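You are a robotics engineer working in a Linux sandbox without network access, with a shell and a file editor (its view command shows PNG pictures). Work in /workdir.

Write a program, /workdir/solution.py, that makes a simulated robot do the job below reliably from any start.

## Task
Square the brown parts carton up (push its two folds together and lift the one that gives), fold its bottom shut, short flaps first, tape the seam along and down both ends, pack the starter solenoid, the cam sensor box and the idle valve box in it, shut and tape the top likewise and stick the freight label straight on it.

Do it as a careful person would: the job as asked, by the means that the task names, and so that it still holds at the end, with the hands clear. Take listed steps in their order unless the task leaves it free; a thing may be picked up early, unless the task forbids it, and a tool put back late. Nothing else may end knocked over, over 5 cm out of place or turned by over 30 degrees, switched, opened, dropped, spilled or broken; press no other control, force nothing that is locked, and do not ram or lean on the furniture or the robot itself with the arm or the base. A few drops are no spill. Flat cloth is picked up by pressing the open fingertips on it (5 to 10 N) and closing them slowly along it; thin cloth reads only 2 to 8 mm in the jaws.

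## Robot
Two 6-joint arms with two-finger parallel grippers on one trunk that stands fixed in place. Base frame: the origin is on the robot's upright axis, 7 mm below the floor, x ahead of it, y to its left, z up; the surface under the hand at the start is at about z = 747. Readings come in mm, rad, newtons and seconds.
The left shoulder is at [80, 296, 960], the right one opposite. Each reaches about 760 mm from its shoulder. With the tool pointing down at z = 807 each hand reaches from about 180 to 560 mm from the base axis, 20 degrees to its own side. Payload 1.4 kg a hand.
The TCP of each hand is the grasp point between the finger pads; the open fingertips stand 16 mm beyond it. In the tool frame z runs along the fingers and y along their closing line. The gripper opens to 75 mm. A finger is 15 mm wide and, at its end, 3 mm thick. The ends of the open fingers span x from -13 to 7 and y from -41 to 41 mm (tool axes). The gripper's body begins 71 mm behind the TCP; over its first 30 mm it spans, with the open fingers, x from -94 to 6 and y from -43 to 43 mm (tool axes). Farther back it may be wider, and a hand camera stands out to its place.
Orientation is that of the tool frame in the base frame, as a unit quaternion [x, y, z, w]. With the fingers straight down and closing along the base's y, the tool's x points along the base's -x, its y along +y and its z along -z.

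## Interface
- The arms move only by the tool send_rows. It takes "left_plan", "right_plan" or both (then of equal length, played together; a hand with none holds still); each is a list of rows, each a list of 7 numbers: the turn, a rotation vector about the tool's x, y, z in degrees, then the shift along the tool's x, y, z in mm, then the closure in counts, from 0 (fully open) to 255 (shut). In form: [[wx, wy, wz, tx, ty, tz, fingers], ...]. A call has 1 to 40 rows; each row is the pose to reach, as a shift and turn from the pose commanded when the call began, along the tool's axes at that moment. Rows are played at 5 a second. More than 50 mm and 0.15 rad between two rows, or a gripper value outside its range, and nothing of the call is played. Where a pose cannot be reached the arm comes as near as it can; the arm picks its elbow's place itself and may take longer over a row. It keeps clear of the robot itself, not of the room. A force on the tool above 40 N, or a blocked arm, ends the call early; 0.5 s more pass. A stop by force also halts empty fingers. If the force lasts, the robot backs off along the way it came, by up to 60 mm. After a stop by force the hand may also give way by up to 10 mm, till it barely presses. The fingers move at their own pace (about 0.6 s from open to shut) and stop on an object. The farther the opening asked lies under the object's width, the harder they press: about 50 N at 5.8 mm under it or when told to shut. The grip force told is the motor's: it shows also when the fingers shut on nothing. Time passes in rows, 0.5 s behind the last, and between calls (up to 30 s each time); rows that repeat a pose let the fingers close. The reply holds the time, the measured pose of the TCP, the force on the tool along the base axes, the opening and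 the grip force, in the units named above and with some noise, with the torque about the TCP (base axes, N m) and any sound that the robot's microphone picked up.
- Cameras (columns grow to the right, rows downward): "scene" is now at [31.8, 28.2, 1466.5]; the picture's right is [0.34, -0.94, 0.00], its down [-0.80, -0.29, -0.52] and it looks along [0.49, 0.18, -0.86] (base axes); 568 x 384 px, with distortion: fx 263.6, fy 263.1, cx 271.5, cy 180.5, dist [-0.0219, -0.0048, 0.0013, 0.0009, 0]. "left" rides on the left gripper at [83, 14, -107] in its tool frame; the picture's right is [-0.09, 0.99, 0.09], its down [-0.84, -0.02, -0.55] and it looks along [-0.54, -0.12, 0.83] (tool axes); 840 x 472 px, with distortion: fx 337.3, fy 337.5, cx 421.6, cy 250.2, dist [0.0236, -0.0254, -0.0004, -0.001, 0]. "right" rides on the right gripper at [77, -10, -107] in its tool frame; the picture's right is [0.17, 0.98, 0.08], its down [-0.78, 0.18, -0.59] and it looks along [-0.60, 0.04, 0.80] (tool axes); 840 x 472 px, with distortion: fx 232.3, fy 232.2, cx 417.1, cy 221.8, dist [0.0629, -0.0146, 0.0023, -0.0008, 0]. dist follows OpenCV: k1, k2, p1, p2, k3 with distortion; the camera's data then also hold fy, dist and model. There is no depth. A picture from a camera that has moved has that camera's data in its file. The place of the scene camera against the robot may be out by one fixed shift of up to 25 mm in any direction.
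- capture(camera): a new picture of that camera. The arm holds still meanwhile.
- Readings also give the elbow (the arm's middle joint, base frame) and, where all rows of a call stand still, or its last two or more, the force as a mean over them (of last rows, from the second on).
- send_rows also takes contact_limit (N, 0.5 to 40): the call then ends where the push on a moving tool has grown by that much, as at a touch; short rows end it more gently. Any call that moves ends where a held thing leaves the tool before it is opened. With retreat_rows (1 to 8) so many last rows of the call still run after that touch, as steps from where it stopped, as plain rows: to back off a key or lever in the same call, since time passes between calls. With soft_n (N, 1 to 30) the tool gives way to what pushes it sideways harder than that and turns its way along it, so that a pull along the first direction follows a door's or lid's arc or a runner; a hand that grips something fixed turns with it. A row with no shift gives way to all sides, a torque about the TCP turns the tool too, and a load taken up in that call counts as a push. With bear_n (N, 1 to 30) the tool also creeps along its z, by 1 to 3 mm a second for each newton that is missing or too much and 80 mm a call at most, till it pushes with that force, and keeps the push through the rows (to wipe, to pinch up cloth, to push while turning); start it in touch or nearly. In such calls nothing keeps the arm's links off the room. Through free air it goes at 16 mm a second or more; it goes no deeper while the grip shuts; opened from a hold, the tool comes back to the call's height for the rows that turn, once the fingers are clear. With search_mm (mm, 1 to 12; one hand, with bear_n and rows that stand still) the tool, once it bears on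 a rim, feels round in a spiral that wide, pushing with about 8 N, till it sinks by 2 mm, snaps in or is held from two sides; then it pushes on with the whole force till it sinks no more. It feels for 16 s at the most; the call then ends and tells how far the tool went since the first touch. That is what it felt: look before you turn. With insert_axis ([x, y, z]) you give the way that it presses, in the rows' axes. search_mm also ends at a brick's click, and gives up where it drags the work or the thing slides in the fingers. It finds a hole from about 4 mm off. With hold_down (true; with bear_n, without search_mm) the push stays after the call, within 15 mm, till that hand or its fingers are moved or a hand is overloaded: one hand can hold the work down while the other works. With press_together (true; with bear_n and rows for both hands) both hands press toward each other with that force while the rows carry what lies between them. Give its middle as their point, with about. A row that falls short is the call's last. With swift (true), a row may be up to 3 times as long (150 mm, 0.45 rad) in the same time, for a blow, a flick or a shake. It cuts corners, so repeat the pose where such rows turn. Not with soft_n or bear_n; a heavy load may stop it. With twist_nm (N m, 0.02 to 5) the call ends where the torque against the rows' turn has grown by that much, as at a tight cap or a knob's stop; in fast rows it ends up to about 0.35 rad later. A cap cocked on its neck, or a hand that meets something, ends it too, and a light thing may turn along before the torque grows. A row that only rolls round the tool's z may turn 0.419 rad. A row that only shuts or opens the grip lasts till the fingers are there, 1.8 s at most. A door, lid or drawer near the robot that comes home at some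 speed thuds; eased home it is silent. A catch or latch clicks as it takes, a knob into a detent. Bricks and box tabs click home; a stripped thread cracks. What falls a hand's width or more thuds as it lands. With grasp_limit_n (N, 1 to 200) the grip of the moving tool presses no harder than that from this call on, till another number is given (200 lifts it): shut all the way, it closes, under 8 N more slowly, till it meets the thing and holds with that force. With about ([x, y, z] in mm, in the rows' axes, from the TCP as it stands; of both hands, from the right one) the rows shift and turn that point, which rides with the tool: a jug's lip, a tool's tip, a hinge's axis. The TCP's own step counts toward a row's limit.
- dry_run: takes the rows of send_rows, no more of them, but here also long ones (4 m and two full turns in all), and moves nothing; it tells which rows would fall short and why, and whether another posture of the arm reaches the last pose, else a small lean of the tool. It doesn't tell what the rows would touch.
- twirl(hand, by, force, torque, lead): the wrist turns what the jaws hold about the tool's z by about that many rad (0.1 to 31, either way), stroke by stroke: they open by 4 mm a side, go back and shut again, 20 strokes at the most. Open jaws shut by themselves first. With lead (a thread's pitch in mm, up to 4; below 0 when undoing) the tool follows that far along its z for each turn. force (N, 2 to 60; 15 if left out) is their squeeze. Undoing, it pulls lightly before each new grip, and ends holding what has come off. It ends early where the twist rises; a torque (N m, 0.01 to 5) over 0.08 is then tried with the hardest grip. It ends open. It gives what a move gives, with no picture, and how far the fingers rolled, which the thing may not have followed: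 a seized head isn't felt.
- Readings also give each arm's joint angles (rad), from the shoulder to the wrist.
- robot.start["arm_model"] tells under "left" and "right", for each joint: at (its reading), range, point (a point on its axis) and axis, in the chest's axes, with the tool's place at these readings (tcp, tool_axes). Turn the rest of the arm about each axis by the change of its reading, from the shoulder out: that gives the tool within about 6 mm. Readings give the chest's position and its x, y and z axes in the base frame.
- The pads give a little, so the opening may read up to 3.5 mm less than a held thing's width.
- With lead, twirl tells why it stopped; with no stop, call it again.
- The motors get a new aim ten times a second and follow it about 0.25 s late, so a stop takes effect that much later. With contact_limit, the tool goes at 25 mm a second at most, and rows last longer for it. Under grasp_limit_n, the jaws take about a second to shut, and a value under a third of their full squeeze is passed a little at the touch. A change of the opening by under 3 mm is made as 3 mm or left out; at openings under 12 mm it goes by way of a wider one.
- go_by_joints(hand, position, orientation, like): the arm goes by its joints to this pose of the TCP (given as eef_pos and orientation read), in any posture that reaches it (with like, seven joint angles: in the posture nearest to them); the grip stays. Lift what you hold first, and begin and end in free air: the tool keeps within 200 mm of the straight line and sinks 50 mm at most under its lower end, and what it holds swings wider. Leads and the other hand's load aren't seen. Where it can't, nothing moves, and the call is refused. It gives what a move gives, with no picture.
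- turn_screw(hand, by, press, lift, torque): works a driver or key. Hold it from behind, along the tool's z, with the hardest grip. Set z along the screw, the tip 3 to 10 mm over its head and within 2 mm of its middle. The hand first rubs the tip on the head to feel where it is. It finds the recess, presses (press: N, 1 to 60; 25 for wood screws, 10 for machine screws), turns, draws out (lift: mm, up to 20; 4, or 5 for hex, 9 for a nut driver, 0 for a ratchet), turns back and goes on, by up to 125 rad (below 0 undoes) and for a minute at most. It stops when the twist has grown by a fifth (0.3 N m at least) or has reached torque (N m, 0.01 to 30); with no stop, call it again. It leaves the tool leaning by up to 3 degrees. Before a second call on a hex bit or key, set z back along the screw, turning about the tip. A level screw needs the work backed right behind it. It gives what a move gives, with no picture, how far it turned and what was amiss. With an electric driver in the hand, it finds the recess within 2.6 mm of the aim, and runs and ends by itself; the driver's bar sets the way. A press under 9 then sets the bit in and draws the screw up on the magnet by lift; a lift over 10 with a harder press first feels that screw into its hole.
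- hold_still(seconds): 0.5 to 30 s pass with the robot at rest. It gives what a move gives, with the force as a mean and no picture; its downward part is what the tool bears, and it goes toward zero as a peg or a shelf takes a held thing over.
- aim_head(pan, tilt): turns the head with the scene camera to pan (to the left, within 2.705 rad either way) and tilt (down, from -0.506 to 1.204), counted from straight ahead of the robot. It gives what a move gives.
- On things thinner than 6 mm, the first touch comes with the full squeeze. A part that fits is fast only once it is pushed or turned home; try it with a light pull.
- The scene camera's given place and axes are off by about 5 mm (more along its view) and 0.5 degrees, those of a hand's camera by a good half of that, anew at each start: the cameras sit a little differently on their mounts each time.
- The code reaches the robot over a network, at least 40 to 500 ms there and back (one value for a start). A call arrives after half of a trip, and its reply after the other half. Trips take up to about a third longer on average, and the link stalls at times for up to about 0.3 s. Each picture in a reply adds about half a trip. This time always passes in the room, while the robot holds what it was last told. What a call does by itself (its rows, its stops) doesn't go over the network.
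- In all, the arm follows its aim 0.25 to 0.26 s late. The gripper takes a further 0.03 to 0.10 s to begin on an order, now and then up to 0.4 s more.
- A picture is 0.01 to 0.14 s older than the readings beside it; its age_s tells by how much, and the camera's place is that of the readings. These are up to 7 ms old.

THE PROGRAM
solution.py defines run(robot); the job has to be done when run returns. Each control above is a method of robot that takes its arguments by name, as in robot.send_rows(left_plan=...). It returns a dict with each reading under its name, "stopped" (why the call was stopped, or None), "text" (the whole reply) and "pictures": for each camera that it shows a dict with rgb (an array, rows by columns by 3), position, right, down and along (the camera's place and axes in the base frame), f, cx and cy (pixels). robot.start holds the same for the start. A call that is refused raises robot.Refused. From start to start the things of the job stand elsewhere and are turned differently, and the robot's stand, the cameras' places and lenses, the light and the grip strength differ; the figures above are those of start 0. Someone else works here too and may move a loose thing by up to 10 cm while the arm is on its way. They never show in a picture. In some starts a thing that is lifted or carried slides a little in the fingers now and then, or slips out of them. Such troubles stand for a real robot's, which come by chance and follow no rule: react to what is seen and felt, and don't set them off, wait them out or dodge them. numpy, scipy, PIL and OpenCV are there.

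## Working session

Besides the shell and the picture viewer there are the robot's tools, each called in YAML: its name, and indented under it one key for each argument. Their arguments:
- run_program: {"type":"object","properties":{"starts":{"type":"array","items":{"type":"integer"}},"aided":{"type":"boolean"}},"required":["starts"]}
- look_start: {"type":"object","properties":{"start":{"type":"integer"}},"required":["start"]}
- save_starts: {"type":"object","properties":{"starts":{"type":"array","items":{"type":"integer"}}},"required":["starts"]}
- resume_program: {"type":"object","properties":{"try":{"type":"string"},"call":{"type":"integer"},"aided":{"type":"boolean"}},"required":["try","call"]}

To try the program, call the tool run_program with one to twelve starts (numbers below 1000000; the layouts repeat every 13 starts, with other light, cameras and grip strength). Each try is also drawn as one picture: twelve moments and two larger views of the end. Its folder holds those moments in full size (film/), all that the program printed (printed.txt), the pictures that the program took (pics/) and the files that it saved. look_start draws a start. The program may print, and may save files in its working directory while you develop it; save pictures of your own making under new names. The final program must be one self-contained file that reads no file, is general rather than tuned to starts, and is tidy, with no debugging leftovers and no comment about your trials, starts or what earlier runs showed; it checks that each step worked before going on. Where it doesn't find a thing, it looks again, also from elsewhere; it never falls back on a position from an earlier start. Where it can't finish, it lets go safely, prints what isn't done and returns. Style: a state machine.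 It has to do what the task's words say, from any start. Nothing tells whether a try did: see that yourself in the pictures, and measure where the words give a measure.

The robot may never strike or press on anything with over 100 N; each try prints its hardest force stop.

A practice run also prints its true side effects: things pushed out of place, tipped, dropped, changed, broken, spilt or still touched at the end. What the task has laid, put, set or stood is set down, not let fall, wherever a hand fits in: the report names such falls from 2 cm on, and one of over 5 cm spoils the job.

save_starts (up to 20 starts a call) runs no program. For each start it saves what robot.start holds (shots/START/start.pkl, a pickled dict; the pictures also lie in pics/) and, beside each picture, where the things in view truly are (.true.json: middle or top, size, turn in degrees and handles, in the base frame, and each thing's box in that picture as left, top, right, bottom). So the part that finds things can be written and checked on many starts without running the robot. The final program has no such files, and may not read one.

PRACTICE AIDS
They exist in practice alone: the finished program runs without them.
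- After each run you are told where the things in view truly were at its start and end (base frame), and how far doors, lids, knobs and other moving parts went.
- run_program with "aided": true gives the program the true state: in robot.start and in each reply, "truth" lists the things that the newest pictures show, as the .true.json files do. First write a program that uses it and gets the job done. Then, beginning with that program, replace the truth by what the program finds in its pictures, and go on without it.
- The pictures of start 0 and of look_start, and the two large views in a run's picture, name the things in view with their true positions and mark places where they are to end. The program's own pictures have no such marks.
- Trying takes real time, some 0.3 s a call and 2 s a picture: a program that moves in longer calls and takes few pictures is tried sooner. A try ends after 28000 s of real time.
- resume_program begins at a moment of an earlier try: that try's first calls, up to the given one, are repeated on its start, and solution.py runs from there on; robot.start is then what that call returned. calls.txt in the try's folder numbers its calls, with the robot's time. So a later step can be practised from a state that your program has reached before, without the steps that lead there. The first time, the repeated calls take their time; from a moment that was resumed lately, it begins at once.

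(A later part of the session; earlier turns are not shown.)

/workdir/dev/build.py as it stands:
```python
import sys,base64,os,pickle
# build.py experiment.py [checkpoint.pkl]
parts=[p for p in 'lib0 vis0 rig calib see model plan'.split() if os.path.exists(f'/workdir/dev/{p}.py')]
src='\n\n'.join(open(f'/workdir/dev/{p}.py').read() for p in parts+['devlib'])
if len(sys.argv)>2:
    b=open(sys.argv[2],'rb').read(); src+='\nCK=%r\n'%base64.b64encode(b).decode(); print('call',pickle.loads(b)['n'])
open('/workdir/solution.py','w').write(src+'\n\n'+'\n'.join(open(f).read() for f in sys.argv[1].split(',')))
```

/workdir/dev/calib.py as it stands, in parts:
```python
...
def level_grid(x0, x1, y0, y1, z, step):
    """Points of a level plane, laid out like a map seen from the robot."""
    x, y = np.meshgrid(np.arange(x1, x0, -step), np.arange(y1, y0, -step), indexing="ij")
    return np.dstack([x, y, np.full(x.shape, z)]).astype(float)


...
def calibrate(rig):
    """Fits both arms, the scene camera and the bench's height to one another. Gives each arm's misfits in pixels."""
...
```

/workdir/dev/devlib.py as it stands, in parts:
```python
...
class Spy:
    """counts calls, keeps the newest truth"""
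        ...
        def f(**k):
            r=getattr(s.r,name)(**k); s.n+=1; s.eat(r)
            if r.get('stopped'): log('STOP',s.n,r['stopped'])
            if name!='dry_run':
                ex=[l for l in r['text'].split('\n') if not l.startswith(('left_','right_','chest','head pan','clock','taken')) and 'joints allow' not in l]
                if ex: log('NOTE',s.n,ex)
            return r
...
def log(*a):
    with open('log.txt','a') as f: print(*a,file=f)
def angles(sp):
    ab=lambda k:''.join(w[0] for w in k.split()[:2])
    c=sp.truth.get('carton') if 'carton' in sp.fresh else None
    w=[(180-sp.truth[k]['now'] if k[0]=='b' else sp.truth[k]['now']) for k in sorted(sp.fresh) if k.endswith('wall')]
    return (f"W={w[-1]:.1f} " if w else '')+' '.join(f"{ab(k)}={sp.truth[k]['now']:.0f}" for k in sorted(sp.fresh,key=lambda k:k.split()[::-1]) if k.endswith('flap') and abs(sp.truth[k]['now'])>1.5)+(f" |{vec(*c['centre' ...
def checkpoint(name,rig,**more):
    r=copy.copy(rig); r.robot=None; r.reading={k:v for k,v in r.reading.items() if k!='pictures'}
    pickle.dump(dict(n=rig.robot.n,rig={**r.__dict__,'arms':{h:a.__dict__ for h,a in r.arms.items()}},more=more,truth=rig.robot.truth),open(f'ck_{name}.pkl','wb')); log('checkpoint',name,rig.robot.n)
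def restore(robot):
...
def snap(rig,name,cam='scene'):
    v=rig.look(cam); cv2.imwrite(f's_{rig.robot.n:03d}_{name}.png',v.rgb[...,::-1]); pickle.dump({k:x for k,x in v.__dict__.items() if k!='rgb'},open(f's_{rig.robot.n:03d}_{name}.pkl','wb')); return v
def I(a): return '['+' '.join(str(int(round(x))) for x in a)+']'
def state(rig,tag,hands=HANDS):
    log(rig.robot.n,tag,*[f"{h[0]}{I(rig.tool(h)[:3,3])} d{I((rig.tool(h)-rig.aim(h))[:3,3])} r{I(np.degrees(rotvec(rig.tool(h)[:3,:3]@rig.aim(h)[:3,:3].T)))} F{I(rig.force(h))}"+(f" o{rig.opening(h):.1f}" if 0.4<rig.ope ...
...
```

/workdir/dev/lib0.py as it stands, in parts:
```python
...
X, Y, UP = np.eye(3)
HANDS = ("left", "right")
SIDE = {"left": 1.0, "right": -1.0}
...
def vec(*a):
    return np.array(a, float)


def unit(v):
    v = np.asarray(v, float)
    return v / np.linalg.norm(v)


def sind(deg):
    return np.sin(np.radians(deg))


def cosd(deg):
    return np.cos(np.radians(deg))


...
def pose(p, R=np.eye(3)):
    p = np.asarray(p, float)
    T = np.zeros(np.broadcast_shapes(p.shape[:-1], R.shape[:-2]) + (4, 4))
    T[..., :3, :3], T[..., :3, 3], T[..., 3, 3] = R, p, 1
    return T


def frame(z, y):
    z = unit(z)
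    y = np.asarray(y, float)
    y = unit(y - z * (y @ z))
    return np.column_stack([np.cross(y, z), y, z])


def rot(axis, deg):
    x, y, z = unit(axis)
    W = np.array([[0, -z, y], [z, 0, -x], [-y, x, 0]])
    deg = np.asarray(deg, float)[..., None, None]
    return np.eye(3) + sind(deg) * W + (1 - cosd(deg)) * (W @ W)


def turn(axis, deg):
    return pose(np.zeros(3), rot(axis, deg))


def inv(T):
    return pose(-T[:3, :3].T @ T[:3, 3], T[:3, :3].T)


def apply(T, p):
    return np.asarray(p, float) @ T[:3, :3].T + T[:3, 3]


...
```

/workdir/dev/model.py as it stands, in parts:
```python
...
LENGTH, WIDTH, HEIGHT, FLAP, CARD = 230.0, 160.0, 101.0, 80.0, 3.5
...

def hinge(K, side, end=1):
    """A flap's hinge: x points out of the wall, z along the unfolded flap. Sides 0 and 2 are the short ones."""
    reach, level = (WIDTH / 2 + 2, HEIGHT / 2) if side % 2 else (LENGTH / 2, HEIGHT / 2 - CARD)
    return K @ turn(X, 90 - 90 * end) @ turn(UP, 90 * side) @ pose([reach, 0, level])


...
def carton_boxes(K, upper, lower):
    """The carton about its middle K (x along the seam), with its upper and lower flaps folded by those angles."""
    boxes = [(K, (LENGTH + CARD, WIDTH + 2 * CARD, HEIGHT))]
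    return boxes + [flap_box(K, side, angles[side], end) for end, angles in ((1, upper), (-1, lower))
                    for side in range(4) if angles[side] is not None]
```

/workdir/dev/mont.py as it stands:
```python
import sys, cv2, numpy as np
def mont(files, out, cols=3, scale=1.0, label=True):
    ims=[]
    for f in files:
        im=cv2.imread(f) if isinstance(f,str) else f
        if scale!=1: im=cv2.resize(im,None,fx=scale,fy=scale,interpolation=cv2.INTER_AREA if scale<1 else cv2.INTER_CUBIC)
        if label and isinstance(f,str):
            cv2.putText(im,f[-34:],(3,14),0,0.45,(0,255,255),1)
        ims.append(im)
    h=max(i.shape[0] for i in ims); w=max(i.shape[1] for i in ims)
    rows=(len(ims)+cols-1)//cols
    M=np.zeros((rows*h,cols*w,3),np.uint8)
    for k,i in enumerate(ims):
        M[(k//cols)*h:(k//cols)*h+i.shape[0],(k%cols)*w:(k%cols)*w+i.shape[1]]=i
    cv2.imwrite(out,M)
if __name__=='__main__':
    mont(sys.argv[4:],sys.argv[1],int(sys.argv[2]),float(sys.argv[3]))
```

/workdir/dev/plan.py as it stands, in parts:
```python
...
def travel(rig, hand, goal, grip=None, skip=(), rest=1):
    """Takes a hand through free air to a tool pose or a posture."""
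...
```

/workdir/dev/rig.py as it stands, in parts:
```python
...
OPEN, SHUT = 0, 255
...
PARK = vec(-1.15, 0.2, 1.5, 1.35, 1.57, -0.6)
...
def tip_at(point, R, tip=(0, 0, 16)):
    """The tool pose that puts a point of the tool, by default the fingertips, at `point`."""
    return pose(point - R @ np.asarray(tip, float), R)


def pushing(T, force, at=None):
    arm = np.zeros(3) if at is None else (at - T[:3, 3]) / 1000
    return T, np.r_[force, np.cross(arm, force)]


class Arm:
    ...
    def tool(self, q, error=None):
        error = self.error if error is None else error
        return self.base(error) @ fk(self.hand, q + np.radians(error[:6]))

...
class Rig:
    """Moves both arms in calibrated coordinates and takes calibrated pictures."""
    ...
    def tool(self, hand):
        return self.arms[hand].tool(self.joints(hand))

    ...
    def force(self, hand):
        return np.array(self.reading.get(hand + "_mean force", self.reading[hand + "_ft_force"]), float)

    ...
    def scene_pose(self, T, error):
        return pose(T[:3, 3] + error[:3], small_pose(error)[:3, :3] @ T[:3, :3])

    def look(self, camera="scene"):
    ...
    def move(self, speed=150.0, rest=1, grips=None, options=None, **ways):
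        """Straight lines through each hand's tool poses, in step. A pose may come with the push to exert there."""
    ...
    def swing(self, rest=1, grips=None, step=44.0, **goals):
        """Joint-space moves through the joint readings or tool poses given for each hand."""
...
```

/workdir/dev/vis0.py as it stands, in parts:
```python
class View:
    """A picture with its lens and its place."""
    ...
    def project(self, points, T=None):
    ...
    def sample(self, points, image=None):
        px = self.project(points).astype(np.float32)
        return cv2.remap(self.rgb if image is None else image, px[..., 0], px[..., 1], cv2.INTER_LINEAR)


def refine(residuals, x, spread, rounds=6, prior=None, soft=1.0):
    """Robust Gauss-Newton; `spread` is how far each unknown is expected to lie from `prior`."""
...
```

resume_program:
  try: "runs/006_start8"
  call: 46
  aided: true

```text
start 8: the program ran to its end; ended at 122 s after 24 calls; force stops 0; side effects: none; picture: runs/019_start8/film.png
truly, at the start (base frame, mm): brown parts carton middle [378.0, -123.0, 734.0], turned -96.0 degrees; starter solenoid middle [320.0, 281.0, 756.0], turned 68.0 degrees; brown parts carton inside top [334.0, -118.0, 816.0], turned -96.0 degrees; cam sensor box middle [309.0, 148.0, 752.0], turned 46.0 degrees; idle valve box middle [412.0, 137.0, 757.0], turned 110.0 degrees; freight label middle [549.0, 137.0, 808.0], turned -69.0 degrees; brown parts carton left wall middle [382.0, -88.0, 741.0], turned to 2.0 degrees (shut 90.0, open 0.0); brown parts carton front bottom flap middle [287.0, -113.0, 734.0], turned to 0.0 degrees (shut 90.0, open 0.0); brown parts carton left bottom flap middle [295.0, -79.0, 741.0], turned to 0.0 degrees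 (shut 90.0, open 0.0); brown parts carton back wall middle [362.0, -282.0, 744.0], turned to 178.0 degrees (shut 90.0, open 0.0); brown parts carton front top flap middle [469.0, -132.0, 734.0], turned to 0.0 degrees (shut 90.0, open 0.0); brown parts carton left top flap middle [469.0, -97.0, 741.0], turned to 0.0 degrees (shut 90.0, open 0.0); brown parts carton back bottom flap middle [271.0, -272.0, 744.0], turned to 0.0 degrees (shut 90.0, open 0.0); brown parts carton back top flap middle [453.0, -291.0, 744.0], turned to 0.0 degrees (shut 90.0, open 0.0); label feeder middle [574.0, 146.0, 770.0], turned -69.0 degrees; red tape gun middle [470.0, -464.0, 761.0], turned -20.0 degrees
truly, at the end (base frame, mm): starter solenoid middle [320.0, 281.0, 756.0], turned 68.0 degrees; brown parts carton inside top [340.0, -92.0, 816.0], turned -96.0 degrees; cam sensor box middle [309.0, 148.0, 752.0], turned 46.0 degrees; idle valve box middle [412.0, 137.0, 757.0], turned 110.0 degrees; freight label middle [549.0, 137.0, 808.0], turned -69.0 degrees; brown parts carton back wall middle [368.0, -256.0, 744.0], turned to 178.0 degrees (shut 90.0, open 0.0); brown parts carton back bottom flap middle [277.0, -246.0, 744.0], turned to 0.0 degrees (shut 90.0, open 0.0); brown parts carton back top flap middle [459.0, -265.0, 744.0], turned to 0.0 degrees (shut 90.0, open 0.0); brown parts carton front bottom flap middle [293.0, -87.0, 734.0], turned to 0.0 degrees (shut 90.0, open 0.0); brown parts carton front top flap middle [475.0, -106.0, 734.0], turned to 0.0 degrees (shut 90.0, open 0.0); brown parts carton left wall middle [388.0, -62.0, 741.0], turned to 2.0 degrees (shut 90.0, open 0.0); red tape gun middle [470.0, -464.0, 761.0], turned -20.0 degrees; brown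 parts carton left bottom flap middle [301.0, -53.0, 741.0], turned to 0.0 degrees (shut 90.0, open 0.0); brown parts carton left top flap middle [475.0, -71.0, 741.0], turned to 0.0 degrees (shut 90.0, open 0.0); leaflet middle [776.0, -247.0, 865.0], turned -92.0 degrees
truly, parts that move: brown parts carton left wall turns from 90 (shut) to 0 (open) degrees: 2 at the start, 2 to 2 on the way, 2 at the end; brown parts carton front bottom flap turns from 90 (shut) to 0 (open) degrees: 0 at the start, 0 to 0 on the way, 0 at the end; brown parts carton left bottom flap turns from 90 (shut) to 0 (open) degrees: 0 at the start, 0 to 0 on the way, 0 at the end; brown parts carton back wall turns from 90 (shut) to 0 (open) degrees: 178 at the start, 178 to 178 on the way, 178 at the end; brown parts carton front top flap turns from 90 (shut) to 0 (open) degrees: 0 at the start, 0 to 0 on the way, 0 at the end; brown parts carton left top flap turns from 90 (shut) to 0 (open) degrees: 0 at the start, 0 to 0 on the way, 0 at the end; brown parts carton back bottom flap turns from 90 (shut) to 0 (open) degrees: 0 at the start, 0 to 0 on the way, 0 at the end; brown parts carton back top flap turns from 90 (shut) to 0 (open) degrees: 0 at the start, 0 to 0 on the way, 0 at the end
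```

```bash
cd /workdir && ./last 3 0.9
```

```text
/workdir/runs/019_start8
49 press 255 0 r[373 -269 760] d[0 0 3] r[0 0 0] F[-2 -1 14] W=2.0 
51 210 r[374 -247 761] d[-4 -27 3] r[-6 1 1] F[-1 -4 10] W=2.0 
53 270 r[375 -256 761] d[2 23 3] r[5 0 0] F[0 4 11] W=2.0 
57 press 0 0 r[376 -268 761] d[2 1 4] r[1 0 0] F[0 -2 12] W=2.0 
59 210 r[378 -231 763] d[0 -11 6] r[-2 0 0] F[-1 -5 13] W=2.0 
61 270 r[380 -256 762] d[8 22 5] r[4 -1 0] F[1 6 16] o73.9 W=2.0 
65 press 255 25 r[374 -278 759] d[1 -2 3] r[-1 0 0] F[-1 -2 12] W=2.0 
67 210 r[379 -249 759] d[2 -23 3] r[-5 0 0] F[0 -6 16] W=2.0 
69 270 r[378 -274 758] d[6 12 2] r[2 -1 0] F[0 3 7] W=2.0 
```

```bash
cd /workdir && cat > dev/e9.py <<'EOF'
TIP=vec(-1,0,16)
def main(robot):
    rig,M=restore(robot)
    C=pose([380.7,-204.4,rig.table],rot(UP,-95.5))@pose([-195,0,0])   # origin at left fold
    u,v=C[:3,0],C[:3,1]; P=lambda a,b,c:apply(C,[a,b,c])
    for h,grip,t,a0,b in (('right',SHUT,0,80,0),('right',SHUT,0,135,0),('right',SHUT,0,80,-90),('right',SHUT,0,80,0),('left',SHUT,-25,80,0)):
        R=frame(rot(v,t)@-UP,-u); T=lambda a,c=6:tip_at(P(a0,b+a,c),R,TIP)
        pr=lambda a,F=8:pushing(T(a),-F*UP,P(a0,b+a,6))
        if h=='left': rig.swing(right=PARK)
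        rig.swing(**{h:T(0,50)},grips={h:grip}); rig.move(**{h:[T(0),pr(0)]},speed=80)
        for a in (20,-20):
            rig.move(**{h:pr(a)},speed=50); rig.look(); state(rig,(a0,b,a,I(rig.robot.truth['back wall']['centre'])),[h])
        rig.move(**{h:[T(0),T(0,50)]})
EOF
./b dev/e9.py runs/006_start8/ck_cal.pkl
```

```text
call 46
fake:  53.2 s
```

resume_program:
  try: "runs/006_start8"
  call: 46
  aided: true

```text
start 8: the program ran to its end; ended at 147 s after 36 calls; force stops 0; side effects: none; picture: runs/020_start8/film.png
truly, at the start (base frame, mm): brown parts carton middle [378.0, -123.0, 734.0], turned -96.0 degrees; starter solenoid middle [320.0, 281.0, 756.0], turned 68.0 degrees; brown parts carton inside top [334.0, -118.0, 816.0], turned -96.0 degrees; cam sensor box middle [309.0, 148.0, 752.0], turned 46.0 degrees; idle valve box middle [412.0, 137.0, 757.0], turned 110.0 degrees; freight label middle [549.0, 137.0, 808.0], turned -69.0 degrees; brown parts carton left wall middle [382.0, -88.0, 741.0], turned to 2.0 degrees (shut 90.0, open 0.0); brown parts carton front bottom flap middle [287.0, -113.0, 734.0], turned to 0.0 degrees (shut 90.0, open 0.0); brown parts carton left bottom flap middle [295.0, -79.0, 741.0], turned to 0.0 degrees (shut 90.0, open 0.0); brown parts carton back wall middle [362.0, -282.0, 744.0], turned to 178.0 degrees (shut 90.0, open 0.0); brown parts carton front top flap middle [469.0, -132.0, 734.0], turned to 0.0 degrees (shut 90.0, open 0.0); brown parts carton left top flap middle [469.0, -97.0, 741.0], turned to 0.0 degrees (shut 90.0, open 0.0); brown parts carton back bottom flap middle [271.0, -272.0, 744.0], turned to 0.0 degrees (shut 90.0, open 0.0); brown parts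 carton back top flap middle [453.0, -291.0, 744.0], turned to 0.0 degrees (shut 90.0, open 0.0); label feeder middle [574.0, 146.0, 770.0], turned -69.0 degrees; red tape gun middle [470.0, -464.0, 761.0], turned -20.0 degrees
truly, at the end (base frame, mm): starter solenoid middle [320.0, 281.0, 756.0], turned 68.0 degrees; brown parts carton inside top [334.0, -118.0, 816.0], turned -96.0 degrees; cam sensor box middle [309.0, 148.0, 752.0], turned 46.0 degrees; idle valve box middle [412.0, 137.0, 757.0], turned 110.0 degrees; freight label middle [549.0, 137.0, 808.0], turned -69.0 degrees; brown parts carton left wall middle [382.0, -88.0, 741.0], turned to 2.0 degrees (shut 90.0, open 0.0); brown parts carton left bottom flap middle [295.0, -79.0, 741.0], turned to 0.3 degrees (shut 90.0, open 0.0); brown parts carton left top flap middle [469.0, -97.0, 741.0], turned to 0.0 degrees (shut 90.0, open 0.0); brown parts carton front bottom flap middle [287.0, -113.0, 734.0], turned to 0.0 degrees (shut 90.0, open 0.0); brown parts carton front top flap middle [469.0, -132.0, 734.0], turned to 0.0 degrees (shut 90.0, open 0.0); brown parts carton back wall middle [362.0, -282.0, 744.0], turned to 178.0 degrees (shut 90.0, open 0.0); brown parts carton back bottom flap middle [271.0, -272.0, 744.0], turned to 0.0 degrees (shut 90.0, open 0.0); brown parts carton back top flap middle [453.0, -291.0, 744.0], turned to 0.0 degrees (shut 90.0, open 0.0); brown parts carton right wall middle [358.0, -317.0, 737.0], turned to 2.0 degrees (shut 90.0, open 0.0); brown parts carton right bottom flap middle [271.0, -308.0, 737.0], turned to -0.0 degrees (shut 90.0, open 0.0); brown parts carton right top flap middle [445.0, -325.0, 737.0], turned to -0.0 degrees (shut 90.0,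 open 0.0)
truly, parts that move: brown parts carton left wall turns from 90 (shut) to 0 (open) degrees: 2 at the start, 2 to 2 on the way, 2 at the end; brown parts carton front bottom flap turns from 90 (shut) to 0 (open) degrees: 0 at the start, 0 to 0 on the way, 0 at the end; brown parts carton left bottom flap turns from 90 (shut) to 0 (open) degrees: 0 at the start, 0 to 0.4 on the way, 0.3 at the end; brown parts carton back wall turns from 90 (shut) to 0 (open) degrees: 178 at the start, 178 to 178 on the way, 178 at the end; brown parts carton front top flap turns from 90 (shut) to 0 (open) degrees: 0 at the start, 0 to 0 on the way, 0 at the end; brown parts carton left top flap turns from 90 (shut) to 0 (open) degrees: 0 at the start, 0 to 0 on the way, 0 at the end; brown parts carton back bottom flap turns from 90 (shut) to 0 (open) degrees: 0 at the start, 0 to 0 on the way, 0 at the end; brown parts carton back top flap turns from 90 (shut) to 0 (open) degrees: 0 at the start, 0 to 0 on the way, 0 at the end
```

```bash
cd /workdir && ./last 3 0.9
```

```text
/workdir/runs/020_start8
50 (80, 0, 20, '[362 -282 744]') r[393 -91 759] d[-18 1 3] r[0 3 0] F[-4 0 9] W=2.0 
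52 (80, 0, -20, '[362 -282 744]') r[388 -89 760] d[17 -1 3] r[0 -3 0] F[2 -1 10] W=2.0 
57 (135, 0, 20, '[362 -282 744]') r[389 -144 761] d[-16 2 5] r[0 3 0] F[-4 -1 11] W=2.0 
59 (135, 0, -20, '[362 -282 744]') r[385 -142 762] d[19 0 5] r[0 -4 0] F[2 -1 11] W=2.0 
64 (80, -90, 20, '[362 -282 744]') r[305 -82 759] d[-16 1 2] r[0 3 0] F[-3 2 10] W=2.0 
66 (80, -90, -20, '[362 -282 744]') r[300 -80 759] d[19 -1 3] r[0 -3 0] F[3 -2 11] W=2.0 
71 (80, 0, 20, '[362 -282 744]') r[395 -89 760] d[-16 3 3] r[0 3 0] F[-3 0 10] W=2.0 
73 (80, 0, -20, '[362 -282 744]') r[391 -87 760] d[20 1 3] r[1 -3 0] F[3 0 9] W=2.0 
79 (80, 0, 20, '[362 -282 744]') l[391 -83 762] d[-20 2 7] r[1 4 -1] F[-4 3 11] W=2.0 
81 (80, 0, -20, '[362 -282 744]') l[388 -84 760] d[16 -3 5] r[-1 -3 1] F[2 0 9] W=2.0 
```

```bash
cd /workdir && cat > dev/e9.py <<'EOF'
TIP=vec(-1,0,16)
def main(robot):
    rig,M=restore(robot)
    A=pose([391,-130,rig.table+82],rot(UP,-95.5)); u=A[:3,0]
    rig.room['carton']=carton_boxes(A@turn(X,90),[0]*4,[0]*4)
    def rep(tag):
        rig.look(); t=rig.robot.truth
        log(tag,*[I(apply(inv(A)@rig.tool(h),TIP)) for h in HANDS],[t[h+' wall']['centre'][2] if h+' wall' in rig.robot.fresh else None for h in HANDS],I(rig.force('left')),I(rig.force('right')),angles(rig.robot))
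    for grip,gam,tw in ((SHUT,45,90),(SHUT,30,0),(OPEN,30,0)):
        def T(h,up=0,out=0):
            n=SIDE[h]*u; R=frame(n*cosd(gam)-UP*sind(gam),np.cross(n,-UP))@rot(UP,-tw*SIDE[h]); return tip_at(A[:3,3]-(117+out)*n+up*UP,R,TIP)
        for h in HANDS: travel(rig,h,T(h,0,15),grip)
        log(grip,gam,tw,T('left')[:3,0],T('right')[:3,0])
        for up,F in ((0,0),(0,2),(0,4),(-15,4),(15,4),(0,4)):
            rig.move(speed=40,**{h:pushing(T(h,up),F*SIDE[h]*u,apply(T(h,up),TIP)) for h in HANDS},rest=2); rep((up,F))
        snap(rig,'l','left')
        rig.move(speed=60,**{h:[T(h),T(h,0,15)] for h in HANDS})
EOF
./b dev/e9.py runs/013_start8/ck_sq.pkl | tail -1
```

```text
(0, 4) [-103 -3 10] [106 -2 6] [None, None] [0 0 0] [0 0 0] 48.4 s
```

resume_program:
  try: "runs/013_start8"
  call: 64
  aided: true

```text
start 8: the program ran to its end; ended at 182 s after 48 calls; force stops 0; side effects: the hand isn't clear of wj valve box; picture: runs/021_start8/film.png
truly, at the start (base frame, mm): brown parts carton middle [378.0, -123.0, 734.0], turned -96.0 degrees; starter solenoid middle [320.0, 281.0, 756.0], turned 68.0 degrees; brown parts carton inside top [334.0, -118.0, 816.0], turned -96.0 degrees; cam sensor box middle [309.0, 148.0, 752.0], turned 46.0 degrees; idle valve box middle [412.0, 137.0, 757.0], turned 110.0 degrees; freight label middle [549.0, 137.0, 808.0], turned -69.0 degrees; brown parts carton left wall middle [382.0, -88.0, 741.0], turned to 2.0 degrees (shut 90.0, open 0.0); brown parts carton front bottom flap middle [287.0, -113.0, 734.0], turned to 0.0 degrees (shut 90.0, open 0.0); brown parts carton left bottom flap middle [295.0, -79.0, 741.0], turned to 0.0 degrees (shut 90.0, open 0.0); brown parts carton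 back wall middle [362.0, -282.0, 744.0], turned to 178.0 degrees (shut 90.0, open 0.0); brown parts carton front top flap middle [469.0, -132.0, 734.0], turned to 0.0 degrees (shut 90.0, open 0.0); brown parts carton left top flap middle [469.0, -97.0, 741.0], turned to 0.0 degrees (shut 90.0, open 0.0); brown parts carton back bottom flap middle [271.0, -272.0, 744.0], turned to 0.0 degrees (shut 90.0, open 0.0); brown parts carton back top flap middle [453.0, -291.0, 744.0], turned to 0.0 degrees (shut 90.0, open 0.0); label feeder middle [574.0, 146.0, 770.0], turned -69.0 degrees; red tape gun middle [470.0, -464.0, 761.0], turned -20.0 degrees
truly, at the end (base frame, mm): brown parts carton middle [383.0, -108.0, 734.0], turned -96.0 degrees; starter solenoid middle [320.0, 281.0, 756.0], turned 68.0 degrees; cam sensor box middle [309.0, 148.0, 752.0], turned 46.0 degrees; idle valve box middle [412.0, 138.0, 757.0], turned 109.0 degrees; freight label middle [549.0, 137.0, 808.0], turned -69.0 degrees; brown parts carton left wall middle [392.0, -12.0, 814.0], turned to 75.2 degrees (shut 90.0, open 0.0); brown parts carton right wall middle [369.0, -244.0, 813.0], turned to 75.2 degrees (shut 90.0, open 0.0); brown parts carton right bottom flap middle [282.0, -236.0, 813.0], turned to -0.0 degrees (shut 90.0, open 0.0); brown parts carton left bottom flap middle [305.0, -3.0, 814.0], turned to 0.0 degrees (shut 90.0, open 0.0); brown parts carton left top flap middle [479.0, -21.0, 814.0], turned to 1.2 degrees (shut 90.0, open 0.0); brown parts carton right top flap middle [456.0, -253.0, 813.0], turned to -0.0 degrees (shut 90.0, open 0.0); brown parts carton back wall middle [379.0, -148.0, 893.0], turned to 104.8 degrees (shut 90.0, open 0.0); brown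 parts carton back bottom flap middle [288.0, -139.0, 893.0], turned to 0.0 degrees (shut 90.0, open 0.0); brown parts carton back top flap middle [469.0, -158.0, 893.0], turned to 0.0 degrees (shut 90.0, open 0.0); brown parts carton front bottom flap middle [292.0, -99.0, 734.0], turned to 0.0 degrees (shut 90.0, open 0.0); brown parts carton front top flap middle [473.0, -117.0, 734.0], turned to 0.0 degrees (shut 90.0, open 0.0)
truly, parts that move: brown parts carton left wall turns from 90 (shut) to 0 (open) degrees: 2 at the start, 2 to 135 on the way, 75.2 at the end; brown parts carton front bottom flap turns from 90 (shut) to 0 (open) degrees: 0 at the start, 0 to 0 on the way, 0 at the end; brown parts carton left bottom flap turns from 90 (shut) to 0 (open) degrees: 0 at the start, 0 to 0 on the way, 0 at the end; brown parts carton back wall turns from 90 (shut) to 0 (open) degrees: 178 at the start, 45 to 178 on the way, 104.8 at the end; brown parts carton front top flap turns from 90 (shut) to 0 (open) degrees: 0 at the start, 0 to 0 on the way, 0 at the end; brown parts carton left top flap turns from 90 (shut) to 0 (open) degrees: 0 at the start, 0 to 1.3 on the way, 1.2 at the end; brown parts carton back bottom flap turns from 90 (shut) to 0 (open) degrees: 0 at the start, 0 to 0 on the way, 0 at the end; brown parts carton back top flap turns from 90 (shut) to 0 (open) degrees: 0 at the start, 0 to 0 on the way, 0 at the end
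```

```bash
cd /workdir && ./last 3 0.6
```

```text
/workdir/runs/021_start8
255 45 90 [-1.   0.1 -0. ] [-1.   0.1 -0. ]
(0, 0) [-119 -2 0] [120 -1 -3] [816.0, 816.0] [-2 2 0] [1 -2 -1] W=85.7  |[ 381 -123  734] y-96 t0
(0, 2) [-119 -1 0] [119 2 -2] [816.0, 817.0] [1 3 0] [-1 -3 -1] W=85.6  |[ 383 -124  735] y-95 t0
(0, 4) [-119 -1 0] [119 2 -2] [816.0, 816.0] [-1 5 1] [0 -6 -1] W=85.5  |[ 383 -123  735] y-95 t0
(-15, 4) [-118 0 -12] [119 3 -11] [816.0, 816.0] [0 4 1] [0 -4 2] W=85.0  |[ 383 -123  734] y-95 t0
(15, 4) [-120 -2 9] [118 0 13] [835.0, 839.0] [0 5 -2] [-1 -4 -1] W=85.0  |[ 380 -123  755] y-95 t1
(0, 4) [-119 0 0] [118 2 1] [826.0, 827.0] [1 5 0] [0 -5 0] W=85.0  |[ 383 -123  745] y-96 t0
255 30 0 [ 0.   0.5 -0.9] [-0.  -0.5 -0.9]
(0, 0) [-121 0 -1] [121 2 -1] [816.0, 816.0] [-1 3 0] [0 -3 -1] W=84.8  |[ 382 -121  734] y-96 t0
(0, 2) [-121 1 -2] [120 2 -1] [816.0, 816.0] [0 4 0] [0 -4 -1] W=84.6  |[ 382 -121  734] y-96 t0
(0, 4) [-121 1 -2] [120 3 -2] [816.0, 816.0] [1 6 1] [1 -6 -1] W=84.5  |[ 382 -121  734] y-96 t0
(-15, 4) [-119 3 -13] [119 1 -15] [816.0, 831.0] [1 5 1] [-1 -5 0] W=77.7  |[ 381 -120  742] y-96 t4
(15, 4) [-115 1 16] [116 -2 13] [815.0, 858.0] [0 3 -1] [0 -3 -1] W=69.7  |[ 380 -117  756] y-97 t11
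(0, 4) [-116 2 5] [116 2 3] [815.0, 848.0] [1 5 2] [-1 -5 0] W=72.4  |[ 381 -117  751] y-96 t8
0 30 0 [ 0.   0.5 -0.9] [-0.  -0.5 -0.9]
(0, 0) [-121 1 0] [121 3 -3] [814.0, 814.0] [-1 2 1] [1 -3 -1] W=74.3  |[ 382 -107  735] y-96 t0
(0, 2) [-121 1 0] [121 3 -2] [814.0, 815.0] [1 5 1] [0 -5 -1] W=74.1  |[ 382 -107  735] y-96 t0
(0, 4) [-120 1 0] [120 2 -1] [814.0, 818.0] [0 6 1] [-1 -5 -1] W=73.5  |[ 383 -107  737] y-96 t1
(-15, 4) [-123 0 -12] [119 2 -10] [814.0, 813.0] [0 9 3] [-1 -6 3] W=75.5  |[ 383 -108  734] y-95 t0
(15, 4) [-116 2 16] [117 -1 13] [814.0, 838.0] [0 5 0] [0 -4 -1] W=69.6  |[ 382 -108  747] y-96 t6
(0, 4) [-119 1 4] [119 2 1] [814.0, 826.0] [1 7 2] [-1 -6 1] W=72.9  |[ 383 -109  741] y-95 t3
```

```bash
cd /workdir && cat > dev/e9.py <<'EOF'
TIP=vec(-1,0,16)
def main(robot):
    rig,M=restore(robot)
    A=pose([391,-130,rig.table+82],rot(UP,-95.5)); u,v=A[:3,0],A[:3,1]; P=lambda *p:apply(A,p)
    rig.room['carton']=carton_boxes(A@turn(X,90),[0]*4,[0]*4)
    def rep(tag,H=HANDS):
        rig.look(); t=rig.robot.truth
        log(tag,*[I(apply(inv(A)@rig.tool(h),TIP))+I(rig.force(h)) for h in H],[t[h+' wall']['centre'][2] if h+' wall' in rig.robot.fresh else None for h in HANDS],angles(rig.robot))
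    R=frame(-UP,-u); T=lambda b,c=84:tip_at(P(0,b,c),R,TIP)
    travel(rig,'right',T(0,110),SHUT)
    for b,F in ((0,0),(0,1),(20,1),(0,1),(0,0)):
        rig.move(speed=40,right=pushing(T(b),-F*UP),rest=2); rep((b,F),['right'])
    rig.move(right=T(0,110)); rep('off',[])
    # press the upper bottom flap down
    hinge_=lambda a,r:P(0,-50.5-r*cosd(a)-2*sind(a),82-r*sind(a)+2*cosd(a))
    Tf=lambda a,r=60:tip_at(hinge_(a,r),frame(-UP*cosd(20)+v*sind(20),-u),TIP)
    rig.move(right=Tf(-25))
    for a in (15,-10,30,-10,60,10):
        rig.move(right=[Tf(x) for x in ((30,a) if a>30 or a==10 else (a,))],speed=60); rep(a,['right'])
EOF
./b dev/e9.py runs/013_start8/ck_sq.pkl | tail -1
```

```text
10 [0 -110 74][0 0 0] [None, None] 23.8 s
```

resume_program:
  try: "runs/013_start8"
  call: 64
  aided: true

```text
start 8: the program ran to its end; ended at 153 s after 26 calls; force stops 0; side effects: none; picture: runs/022_start8/film.png
truly, at the start (base frame, mm): brown parts carton middle [378.0, -123.0, 734.0], turned -96.0 degrees; starter solenoid middle [320.0, 281.0, 756.0], turned 68.0 degrees; brown parts carton inside top [334.0, -118.0, 816.0], turned -96.0 degrees; cam sensor box middle [309.0, 148.0, 752.0], turned 46.0 degrees; idle valve box middle [412.0, 137.0, 757.0], turned 110.0 degrees; freight label middle [549.0, 137.0, 808.0], turned -69.0 degrees; brown parts carton left wall middle [382.0, -88.0, 741.0], turned to 2.0 degrees (shut 90.0, open 0.0); brown parts carton front bottom flap middle [287.0, -113.0, 734.0], turned to 0.0 degrees (shut 90.0, open 0.0); brown parts carton left bottom flap middle [295.0, -79.0, 741.0], turned to 0.0 degrees (shut 90.0, open 0.0); brown parts carton back wall middle [362.0, -282.0, 744.0],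 turned to 178.0 degrees (shut 90.0, open 0.0); brown parts carton front top flap middle [469.0, -132.0, 734.0], turned to 0.0 degrees (shut 90.0, open 0.0); brown parts carton left top flap middle [469.0, -97.0, 741.0], turned to 0.0 degrees (shut 90.0, open 0.0); brown parts carton back bottom flap middle [271.0, -272.0, 744.0], turned to 0.0 degrees (shut 90.0, open 0.0); brown parts carton back top flap middle [453.0, -291.0, 744.0], turned to 0.0 degrees (shut 90.0, open 0.0); label feeder middle [574.0, 146.0, 770.0], turned -69.0 degrees; red tape gun middle [470.0, -464.0, 761.0], turned -20.0 degrees
truly, at the end (base frame, mm): brown parts carton middle [398.0, -122.0, 734.0], turned -99.0 degrees; starter solenoid middle [320.0, 281.0, 756.0], turned 68.0 degrees; cam sensor box middle [309.0, 148.0, 752.0], turned 46.0 degrees; idle valve box middle [412.0, 138.0, 757.0], turned 109.0 degrees; freight label middle [549.0, 137.0, 808.0], turned -69.0 degrees; brown parts carton back bottom flap middle [306.0, -134.0, 884.0], turned to 17.8 degrees (shut 90.0, open 0.0); brown parts carton back wall middle [394.0, -147.0, 896.0], turned to 99.1 degrees (shut 90.0, open 0.0); brown parts carton right bottom flap middle [292.0, -238.0, 815.0], turned to -1.5 degrees (shut 90.0, open 0.0); brown parts carton left bottom flap middle [327.0, -6.0, 815.0], turned to 0.0 degrees (shut 90.0, open 0.0); brown parts carton front bottom flap middle [308.0, -109.0, 735.0], turned to 1.2 degrees (shut 90.0, open 0.0); brown parts carton right wall middle [379.0, -250.0, 815.0], turned to 80.9 degrees (shut 90.0, open 0.0); brown parts carton left wall middle [414.0, -19.0, 815.0], turned to 80.9 degrees (shut 90.0, open 0.0); brown parts carton back top flap middle [485.0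, -161.0, 896.0], turned to 0.0 degrees (shut 90.0, open 0.0); brown parts carton left top flap middle [500.0, -33.0, 815.0], turned to 1.3 degrees (shut 90.0, open 0.0); label feeder middle [574.0, 146.0, 770.0], turned -69.0 degrees; red tape gun middle [470.0, -464.0, 761.0], turned -20.0 degrees
truly, parts that move: brown parts carton left wall turns from 90 (shut) to 0 (open) degrees: 2 at the start, 2 to 135 on the way, 80.9 at the end; brown parts carton front bottom flap turns from 90 (shut) to 0 (open) degrees: 0 at the start, 0 to 2.2 on the way, 1.2 at the end; brown parts carton left bottom flap turns from 90 (shut) to 0 (open) degrees: 0 at the start, 0 to 0 on the way, 0 at the end; brown parts carton back wall turns from 90 (shut) to 0 (open) degrees: 178 at the start, 45 to 178 on the way, 99.1 at the end; brown parts carton front top flap turns from 90 (shut) to 0 (open) degrees: 0 at the start, 0 to 0 on the way, 0 at the end; brown parts carton left top flap turns from 90 (shut) to 0 (open) degrees: 0 at the start, 0 to 1.3 on the way, 1.3 at the end; brown parts carton back bottom flap turns from 90 (shut) to 0 (open) degrees: 0 at the start, 0 to 39.5 on the way, 17.8 at the end; brown parts carton back top flap turns from 90 (shut) to 0 (open) degrees: 0 at the start, 0 to 0 on the way, 0 at the end
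```

```bash
cd /workdir && ./last 3 0.6
```

```text
/workdir/runs/022_start8
(0, 0) [0 0 86][-1 0 1] [816.0, 816.0] W=86.0  |[ 381 -123  734] y-96 t0
(0, 1) [0 1 85][0 0 1] [816.0, 816.0] W=86.0  |[ 381 -123  734] y-96 t0
(20, 1) [0 15 85][-2 -1 0] [816.0, 816.0] W=85.5  |[ 381 -123  734] y-96 t0
(0, 1) [-1 6 85][3 0 2] [816.0, 816.0] W=85.2  |[ 380 -123  734] y-96 t0
(0, 0) [0 3 85][-1 -1 0] [816.0, 816.0] W=85.2  |[ 380 -123  734] y-96 t0
off [816.0, 816.0] W=85.2  |[ 380 -123  734] y-96 t0
15 [0 -109 74][-1 0 4] [817.0, 817.0] W=85.2 bb=10 |[ 380 -123  735] y-96 t1
-10 [1 -110 92][0 0 0] [816.0, 816.0] W=85.0 bb=2 |[ 380 -123  734] y-96 t0
30 [-1 -106 63][-2 0 6] [817.0, 817.0] W=85.0 bb=19 |[ 380 -123  735] y-96 t1
-10 [0 -109 94][0 -1 0] [816.0, 816.0] W=84.2 bb=6 |[ 380 -123  734] y-96 t0
60 [-5 -82 44][-3 0 8] [818.0, 817.0] W=83.1 bb=40 fb=2 rb=-2 |[ 398 -122  736] y-99 t2
10 [2 -109 72][0 0 0] [815.0, 815.0] W=80.9 bb=18 |[ 398 -122  734] y-99 t0
```

```bash
cd /workdir && python3 - <<'EOF'
s=open('dev/model.py').read()
s=s[:s.index('def hinge(')]+'''def wall(K, side, square=90.0):
    """A wall's middle, x pointing out of it. Sides 0 to 3: right end, back, left end, front."""
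    across = WIDTH / 2 * vec(cosd(square), sind(square), 0)
    place = (LENGTH / 2 * X, across + 2 * Y, -LENGTH / 2 * X, -across - 2 * Y)[side]
    return K @ pose(place, rot(UP, 90 * side + (0 if side % 2 else square - 90)))


def hinge(K, side, end=1, square=90.0):
    """A flap's hinge: x points out of the wall, z along the unfolded flap."""
    return wall(K, side, square) @ turn(X, 90 - 90 * end) @ pose([0, 0, HEIGHT / 2 - (0 if side % 2 else CARD)])


def carton_boxes(K, upper=(0, 0, 0, 0), lower=(0, 0, 0, 0), square=90.0):
    """The walls and flaps of the carton about its middle K (x along the seam), the flaps folded by those angles."""
    boxes = [(wall(K, side, square), (CARD, (WIDTH, LENGTH)[side % 2], HEIGHT)) for side in range(4)]
    return boxes + [(hinge(K, side, end, square) @ turn(Y, -angles[side]) @ pose([0, 0, FLAP / 2]),
                     (CARD, (WIDTH, LENGTH)[side % 2] - 6, FLAP))
                    for end, angles in ((1, upper), (-1, lower)) for side in range(4) if angles[side] is not None]


def lying(table, x, y, yaw, square):
    """The middle of a carton that lies on its front wall, whose middle is at x, y, the bottom toward the robot."""
    return (pose([x, y, table + CARD / 2], rot(UP, yaw) @ rot(X, 90))
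            @ pose([WIDTH / 2 * cosd(square), WIDTH / 2 * sind(square) + 2, 0]))
'''
open('dev/model.py','w').write(s)
EOF
sed -i "s/'lib0 vis0 rig calib see model plan'/'lib0 vis0 rig calib model plan see'/" dev/build.py
cat > dev/see.py <<'EOF'
CORNERS = np.array([[x, y, z] for x in (-0.5, 0.5) for y in (-0.5, 0.5) for z in (-0.5, 0.5)])
EDGE_POINTS = np.array([[a + s * (b - a), a + (s + 0.02) * (b - a)] for i, a in enumerate(CORNERS) for b in CORNERS[:i]
                        if np.abs(a - b).sum() == 1 for s in np.linspace(0.06, 0.92, 9)])


def chroma(rgb):
    """Colour without brightness: the logarithms of red over green and of green over blue."""
    logs = np.log(np.asarray(rgb, np.float32) + 6)
    return logs[..., :2] - logs[..., 1:]


def likeness(view, colour, ground):
    """A map that is 1 where the picture has that chroma and falls to 0 at the chroma of the ground."""
    d = chroma(cv2.GaussianBlur(view.rgb.astype(np.float32), (0, 0), 0.7)) - ground
    axis = (colour - ground) / np.sum((colour - ground) ** 2)
    along, aside = d @ axis, d @ vec(-axis[1], axis[0])
    return (np.clip(along, 0, 1) * np.clip(2 - 2.5 * np.abs(aside), 0, 1)).astype(np.float32)


def silhouette(view, hulls, scale=1):
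    mask = np.zeros((scale * view.h, scale * view.w), np.uint8)
    for points in hulls:
        px = view.project(points.reshape(-1, 3))
        px = px[px[:, 0] > -9e3]
        if len(px) > 2:
            cv2.fillConvexPoly(mask, cv2.convexHull(np.round(scale * (px + 0.5) - 0.5).astype(np.int32)), 1)
    return mask


def pick(image, px, border=0):
    px = px.astype(np.float32)
    return cv2.remap(image, px[..., 0], px[..., 1], cv2.INTER_LINEAR, borderValue=border)


def box_edges(boxes):
    return [apply(T, EDGE_POINTS * size) for T, size in boxes]


def outline_matches(view, likely, solids, reach):
    """For the edge points on the solids' outline: their numbers, normals and the nearest step in the map."""
    px = view.project(np.concatenate(solids))
    run = px[:, 1] - px[:, 0]
    length = np.linalg.norm(run, axis=1)
    px, normal = px[:, 0], run[:, ::-1] * [1, -1] / (length[:, None] + 1e-9)
    sides = pick(silhouette(view, solids, 3).astype(np.float32),
                 3 * (px[:, None] + normal[:, None] * [[-0.7], [0.7]] + 0.5) - 0.5, np.nan)
    normal *= np.sign(sides[:, :1] - sides[:, 1:])
    on = np.flatnonzero((np.abs(sides[:, 0] - sides[:, 1]) > 0.9) & (length > 0.08))
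    if not len(on):
        return on, normal[on], px[on], 0
    steps = np.arange(-reach - 3, reach + 3.1, 0.25)
    profile = pick(likely, px[on, None] + normal[on, None] * steps[:, None], np.nan)
    seen = ~np.isnan(profile).any(1)
    taps = np.linspace(-3, 3, 25)
    taps = -taps * np.exp(-taps ** 2 / 3)
    fall = np.lib.stride_tricks.sliding_window_view(np.nan_to_num(profile), 25, 1) @ taps / taps[:12].sum()
    best = np.argmax(fall * (1 - 0.3 * (steps[12:-12] / reach) ** 2), 1)
    good = seen & (fall.max(1) > 0.25) & (best > 0) & (best < fall.shape[1] - 1)
    return on[good], normal[on[good]], (px[on] + normal[on] * steps[12:-12][best, None])[good], int(seen.sum())


def fit_outline(maps, shape, x, spread, reaches=(12, 7, 4, 2.5)):
    """Fits shape(x), a list of convex solids, to maps of (view, likeness). Also gives the share of it that fits."""
    prior, share = np.array(x, float), 0.0
    for reach in reaches:
        found = [outline_matches(view, likely, shape(x), reach) for view, likely in maps]

        def residuals(x):
            points = np.concatenate(shape(x))[:, 0]
            return np.concatenate([((view.project(points[on]) - target) * normal).sum(1)
                                   for (view, _), (on, normal, target, _) in zip(maps, found)])

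        if sum(len(f[0]) for f in found) < 8:
            return prior, 0.0
        x = refine(residuals, x, spread, 4, prior, reach / 4)
        share = np.sum(np.abs(residuals(x)) < 1.2) / sum(f[3] for f in found)
    return x, share


def best_rectangle(score, grid, size, yaws, rim):
    """The place and yaw at which a rectangle is fullest of `score` against a rim round it."""
    step = grid[0, 0, 0] - grid[1, 0, 0]
    n = int((math.hypot(*size) / 2 + 1.5 * rim) / step)
    offsets = -step * np.dstack([*np.mgrid[-n:n + 1, -n:n + 1], np.zeros((2 * n + 1, 2 * n + 1))])
    best = (-1e9,)
    for yaw in yaws:
        out = (np.abs(offsets @ rot(UP, yaw))[..., :2] - np.asarray(size) / 2).max(-1)
        inner, outer = out < 0, (out >= 0) & (out < rim)
        fit = cv2.filter2D(score, -1, inner / inner.sum() - outer / outer.sum(), borderType=cv2.BORDER_CONSTANT)
        _, value, _, (col, row) = cv2.minMaxLoc(fit)
        best = max(best, (value, *grid[row, col, :2], yaw))
    return best[0], vec(*best[1:])


def find_flat_carton(view, table):
    """The flat carton's place (x, y, yaw of its front wall), how well it fits, and the chroma of card and bench."""
    grid = level_grid(190, 740, -560, 260, table + 6, 4.0)
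    colours = chroma(cv2.GaussianBlur(view.sample(grid), (0, 0), 1))
    tint = colours.sum(-1)
    _, (x, y, yaw) = best_rectangle(np.clip(tint - np.percentile(tint, 20), 0, 0.5), grid,
                                    (LENGTH + WIDTH, HEIGHT + 2 * FLAP), range(-150, -30, 3), 20)
    out = (np.abs((grid - vec(x, y, 0)) @ rot(UP, yaw))[..., :2] - [(LENGTH + WIDTH) / 2, HEIGHT / 2 + FLAP]).max(-1)
    card, bench = np.median(colours[out < -15], 0), np.median(colours[(out > 10) & (out < 60)], 0)
    start = vec(x - WIDTH / 2 * cosd(yaw), y - WIDTH / 2 * sind(yaw), yaw)
    place, share = fit_outline([(view, likeness(view, card, bench))],
                               lambda p: box_edges(carton_boxes(lying(table, *p, 2), square=2)), start, (20, 20, 5))
    return place, share, card, bench
EOF
cat >> dev/devlib.py <<'EOF'
def overlay(view,solids,scale=2,col=(0,255,255)):
    im=cv2.resize(view.rgb[...,::-1],None,fx=scale,fy=scale,interpolation=cv2.INTER_CUBIC)
    for p in view.project(np.concatenate(solids)[:,0]): cv2.circle(im,tuple(np.round((p+.5)*scale-.5).astype(int).tolist()),0,col,-1)
    return im
EOF
cat > dev/off.py <<'EOF'
for _f in 'lib0 vis0 rig calib model plan see devlib'.split(): exec(compile(open(f'/workdir/dev/{_f}.py').read(),f'/workdir/dev/{_f}.py','exec'))
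import json,glob,sys,os,time
sys.path.insert(0,'/workdir/dev')
from mont import mont
os.system('rm -f /tmp/m.jpg')
def loadpic(f):
    d=json.load(open(f[:-4]+'.json')); d['rgb']=cv2.imread(f)[...,::-1]; return d
def load(f): return View(loadpic(f))
def loadsnap(f):
    v=View.__new__(View); v.__dict__.update(pickle.load(open(f[:-4]+'.pkl','rb'))); v.rgb=cv2.imread(f)[...,::-1].copy(); return v
def loadrig(f):
    global CK
    class R: start={}; Refused=None
    CK=base64.b64encode(open(f,'rb').read()); return restore(R)
EOF
cat > /tmp/a.py <<'EOF'
exec(open('/workdir/dev/off.py').read())
rig,_=loadrig('runs/006_start8/ck_cal.pkl')
v=load(sorted(glob.glob('runs/006_start8/pics/*scene.png'))[1]); v.T=rig.scene_pose(v.T,rig.scene_error)
t=time.time(); p,sh,card,bench=find_flat_carton(v,rig.table); print(p,sh,card*100,bench*100,time.time()-t)
a=overlay(v,box_edges(carton_boxes(lying(rig.table,*p,2),square=2)))[230:560,480:960]
v=loadsnap('runs/013_start8/s_064_sq.png'); shape=lambda p:box_edges(carton_boxes(lying(rig.table,*p),square=p[3]))
L=likeness(v,card,bench); p,sh=fit_outline([(v,L)],shape,np.r_[p,90],(20,20,5,10)); print(p,sh)
mont([a,overlay(v,shape(p))[230:560,480:960],cv2.resize((L*255).astype(np.uint8),None,fx=2,fy=2)[230:560,480:960,None].repeat(3,2)],'/tmp/m.jpg')
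EOF
python3 /tmp/a.py
```

```text
[ 392.5 -123.2  -95.5] 0.9555555555555556 [13.6 28. ] [-0.5  3.6] 0.2418055534362793
[ 394.4 -123.8  -95.2   84.9] 0.954954954954955
```

View /tmp/m.jpg

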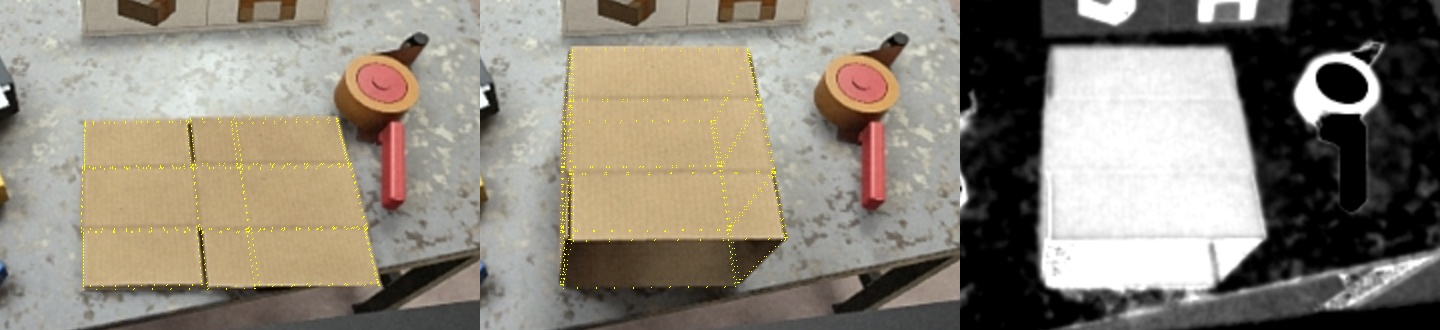

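```bash
cd /workdir && cat > dev/e10.py <<'EOF'
TIP=vec(-1,0,16)
def main(robot):
    rig=Rig(Spy(robot))
    rig.swing(left=PARK,right=PARK); rig.robot.aim_head(pan=-0.1,tilt=1.05); m=calibrate(rig); log({h:(len(x),round(max(x),1)) for h,x in m.items()},rig.table)
    p,sh,card,bench=find_flat_carton(snap(rig,'flat'),rig.table); log(p,sh); checkpoint('cal',rig,p=p,card=card,bench=bench)
    C=pose([*p[:2],rig.table],rot(UP,p[2]))@pose([-115,0,0])   # origin at left fold
    u,v=C[:3,0],C[:3,1]; P=lambda a,b,c:apply(C,[a,b,c])
    def tilt(deg): return frame(rot(v,deg)@-UP,-u)   # + : fingers point toward -u
    rig.swing(grips=dict(left=SHUT,right=SHUT),left=tip_at(P(-12,0,100),tilt(-30)),right=tip_at(P(400,0,100),tilt(0)))
    rig.move(left=pushing(tip_at(P(-12,0,0),tilt(-33)),-1*UP),right=tip_at(P(402,0,-2),tilt(0)),rest=2)
    def fold(th): return P(230+160*math.cos(math.radians(th))+1,0,160*math.sin(math.radians(th))+3)
    def keys(th,F,down=2):
        a=P(-3,0,0); d=unit(fold(th)-a); s=min(9+th*0.15,18)
        return pushing(tip_at(a,tilt(-min(42,max(33,th-70)))),F*u*(d@u)-down*UP,a),pushing(tip_at(fold(th),tilt(-min(25,max(0,th-30)*0.35)),(0,3+s*0.2,16-s)),-F*d,fold(th))
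    def go(*K,left=True):
        k=[keys(*x) for x in K]
        rig.move(speed=80,right=[x[1] for x in k],**(dict(left=[x[0] for x in k]) if left else {}))
    go((2,4),(6,6),(6,24),(10,22),(15,18),(22,13),(30,9)); state(rig,30)
    go((45,6),(60,5),(75,4),(90,4),(100,4),(110,4)); state(rig,110)
    rig.move(left=tip_at(P(-90,0,110),tilt(-42)))
    go((125,4),(140,4),left=False); rig.robot.hold_still(seconds=3)
    go(*[(th,0) for th in (140,125,110,95,80,65)],left=False)
    rig.swing(left=PARK,right=PARK); vw=snap(rig,'sq')
    p,sh=fit_outline([(vw,likeness(vw,card,bench))],lambda p:box_edges(carton_boxes(lying(rig.table,*p),square=p[3])),np.r_[p,90],(20,20,5,10)); state(rig,(p,sh),[])
    checkpoint('sq',rig,p=p,card=card,bench=bench)
    A=lying(rig.table,*p)@turn(X,-90); u=A[:3,0]
    rig.room['carton']=carton_boxes(A@turn(X,90))
    def rep(tag):
        rig.look(); t=rig.robot.truth
        log(tag,*[I(apply(inv(A)@rig.tool(h),TIP)) for h in HANDS],[t[h+' wall']['centre'][2] if h+' wall' in rig.robot.fresh else None for h in HANDS],I(rig.force('left')),I(rig.force('right')),angles(rig.robot))
    for grip,gam,tw in ((SHUT,30,0),):
        def T(h,up=0,out=0):
            n=SIDE[h]*u; R=frame(n*cosd(gam)-UP*sind(gam),np.cross(n,-UP))@rot(UP,-tw*SIDE[h]); return tip_at(A[:3,3]-(117+out)*n+up*UP,R,TIP)
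        for h in HANDS: travel(rig,h,T(h,0,15),grip)
        for up,F in ((0,0),(0,4),(-15,4),(15,4),(0,4)):
            rig.move(speed=40,**{h:pushing(T(h,up),F*SIDE[h]*u,apply(T(h,up),TIP)) for h in HANDS},rest=2); rep((up,F))
        rig.move(speed=60,**{h:[T(h),T(h,0,15)] for h in HANDS})
EOF
./b dev/e10.py
```

```text
(no output)
```

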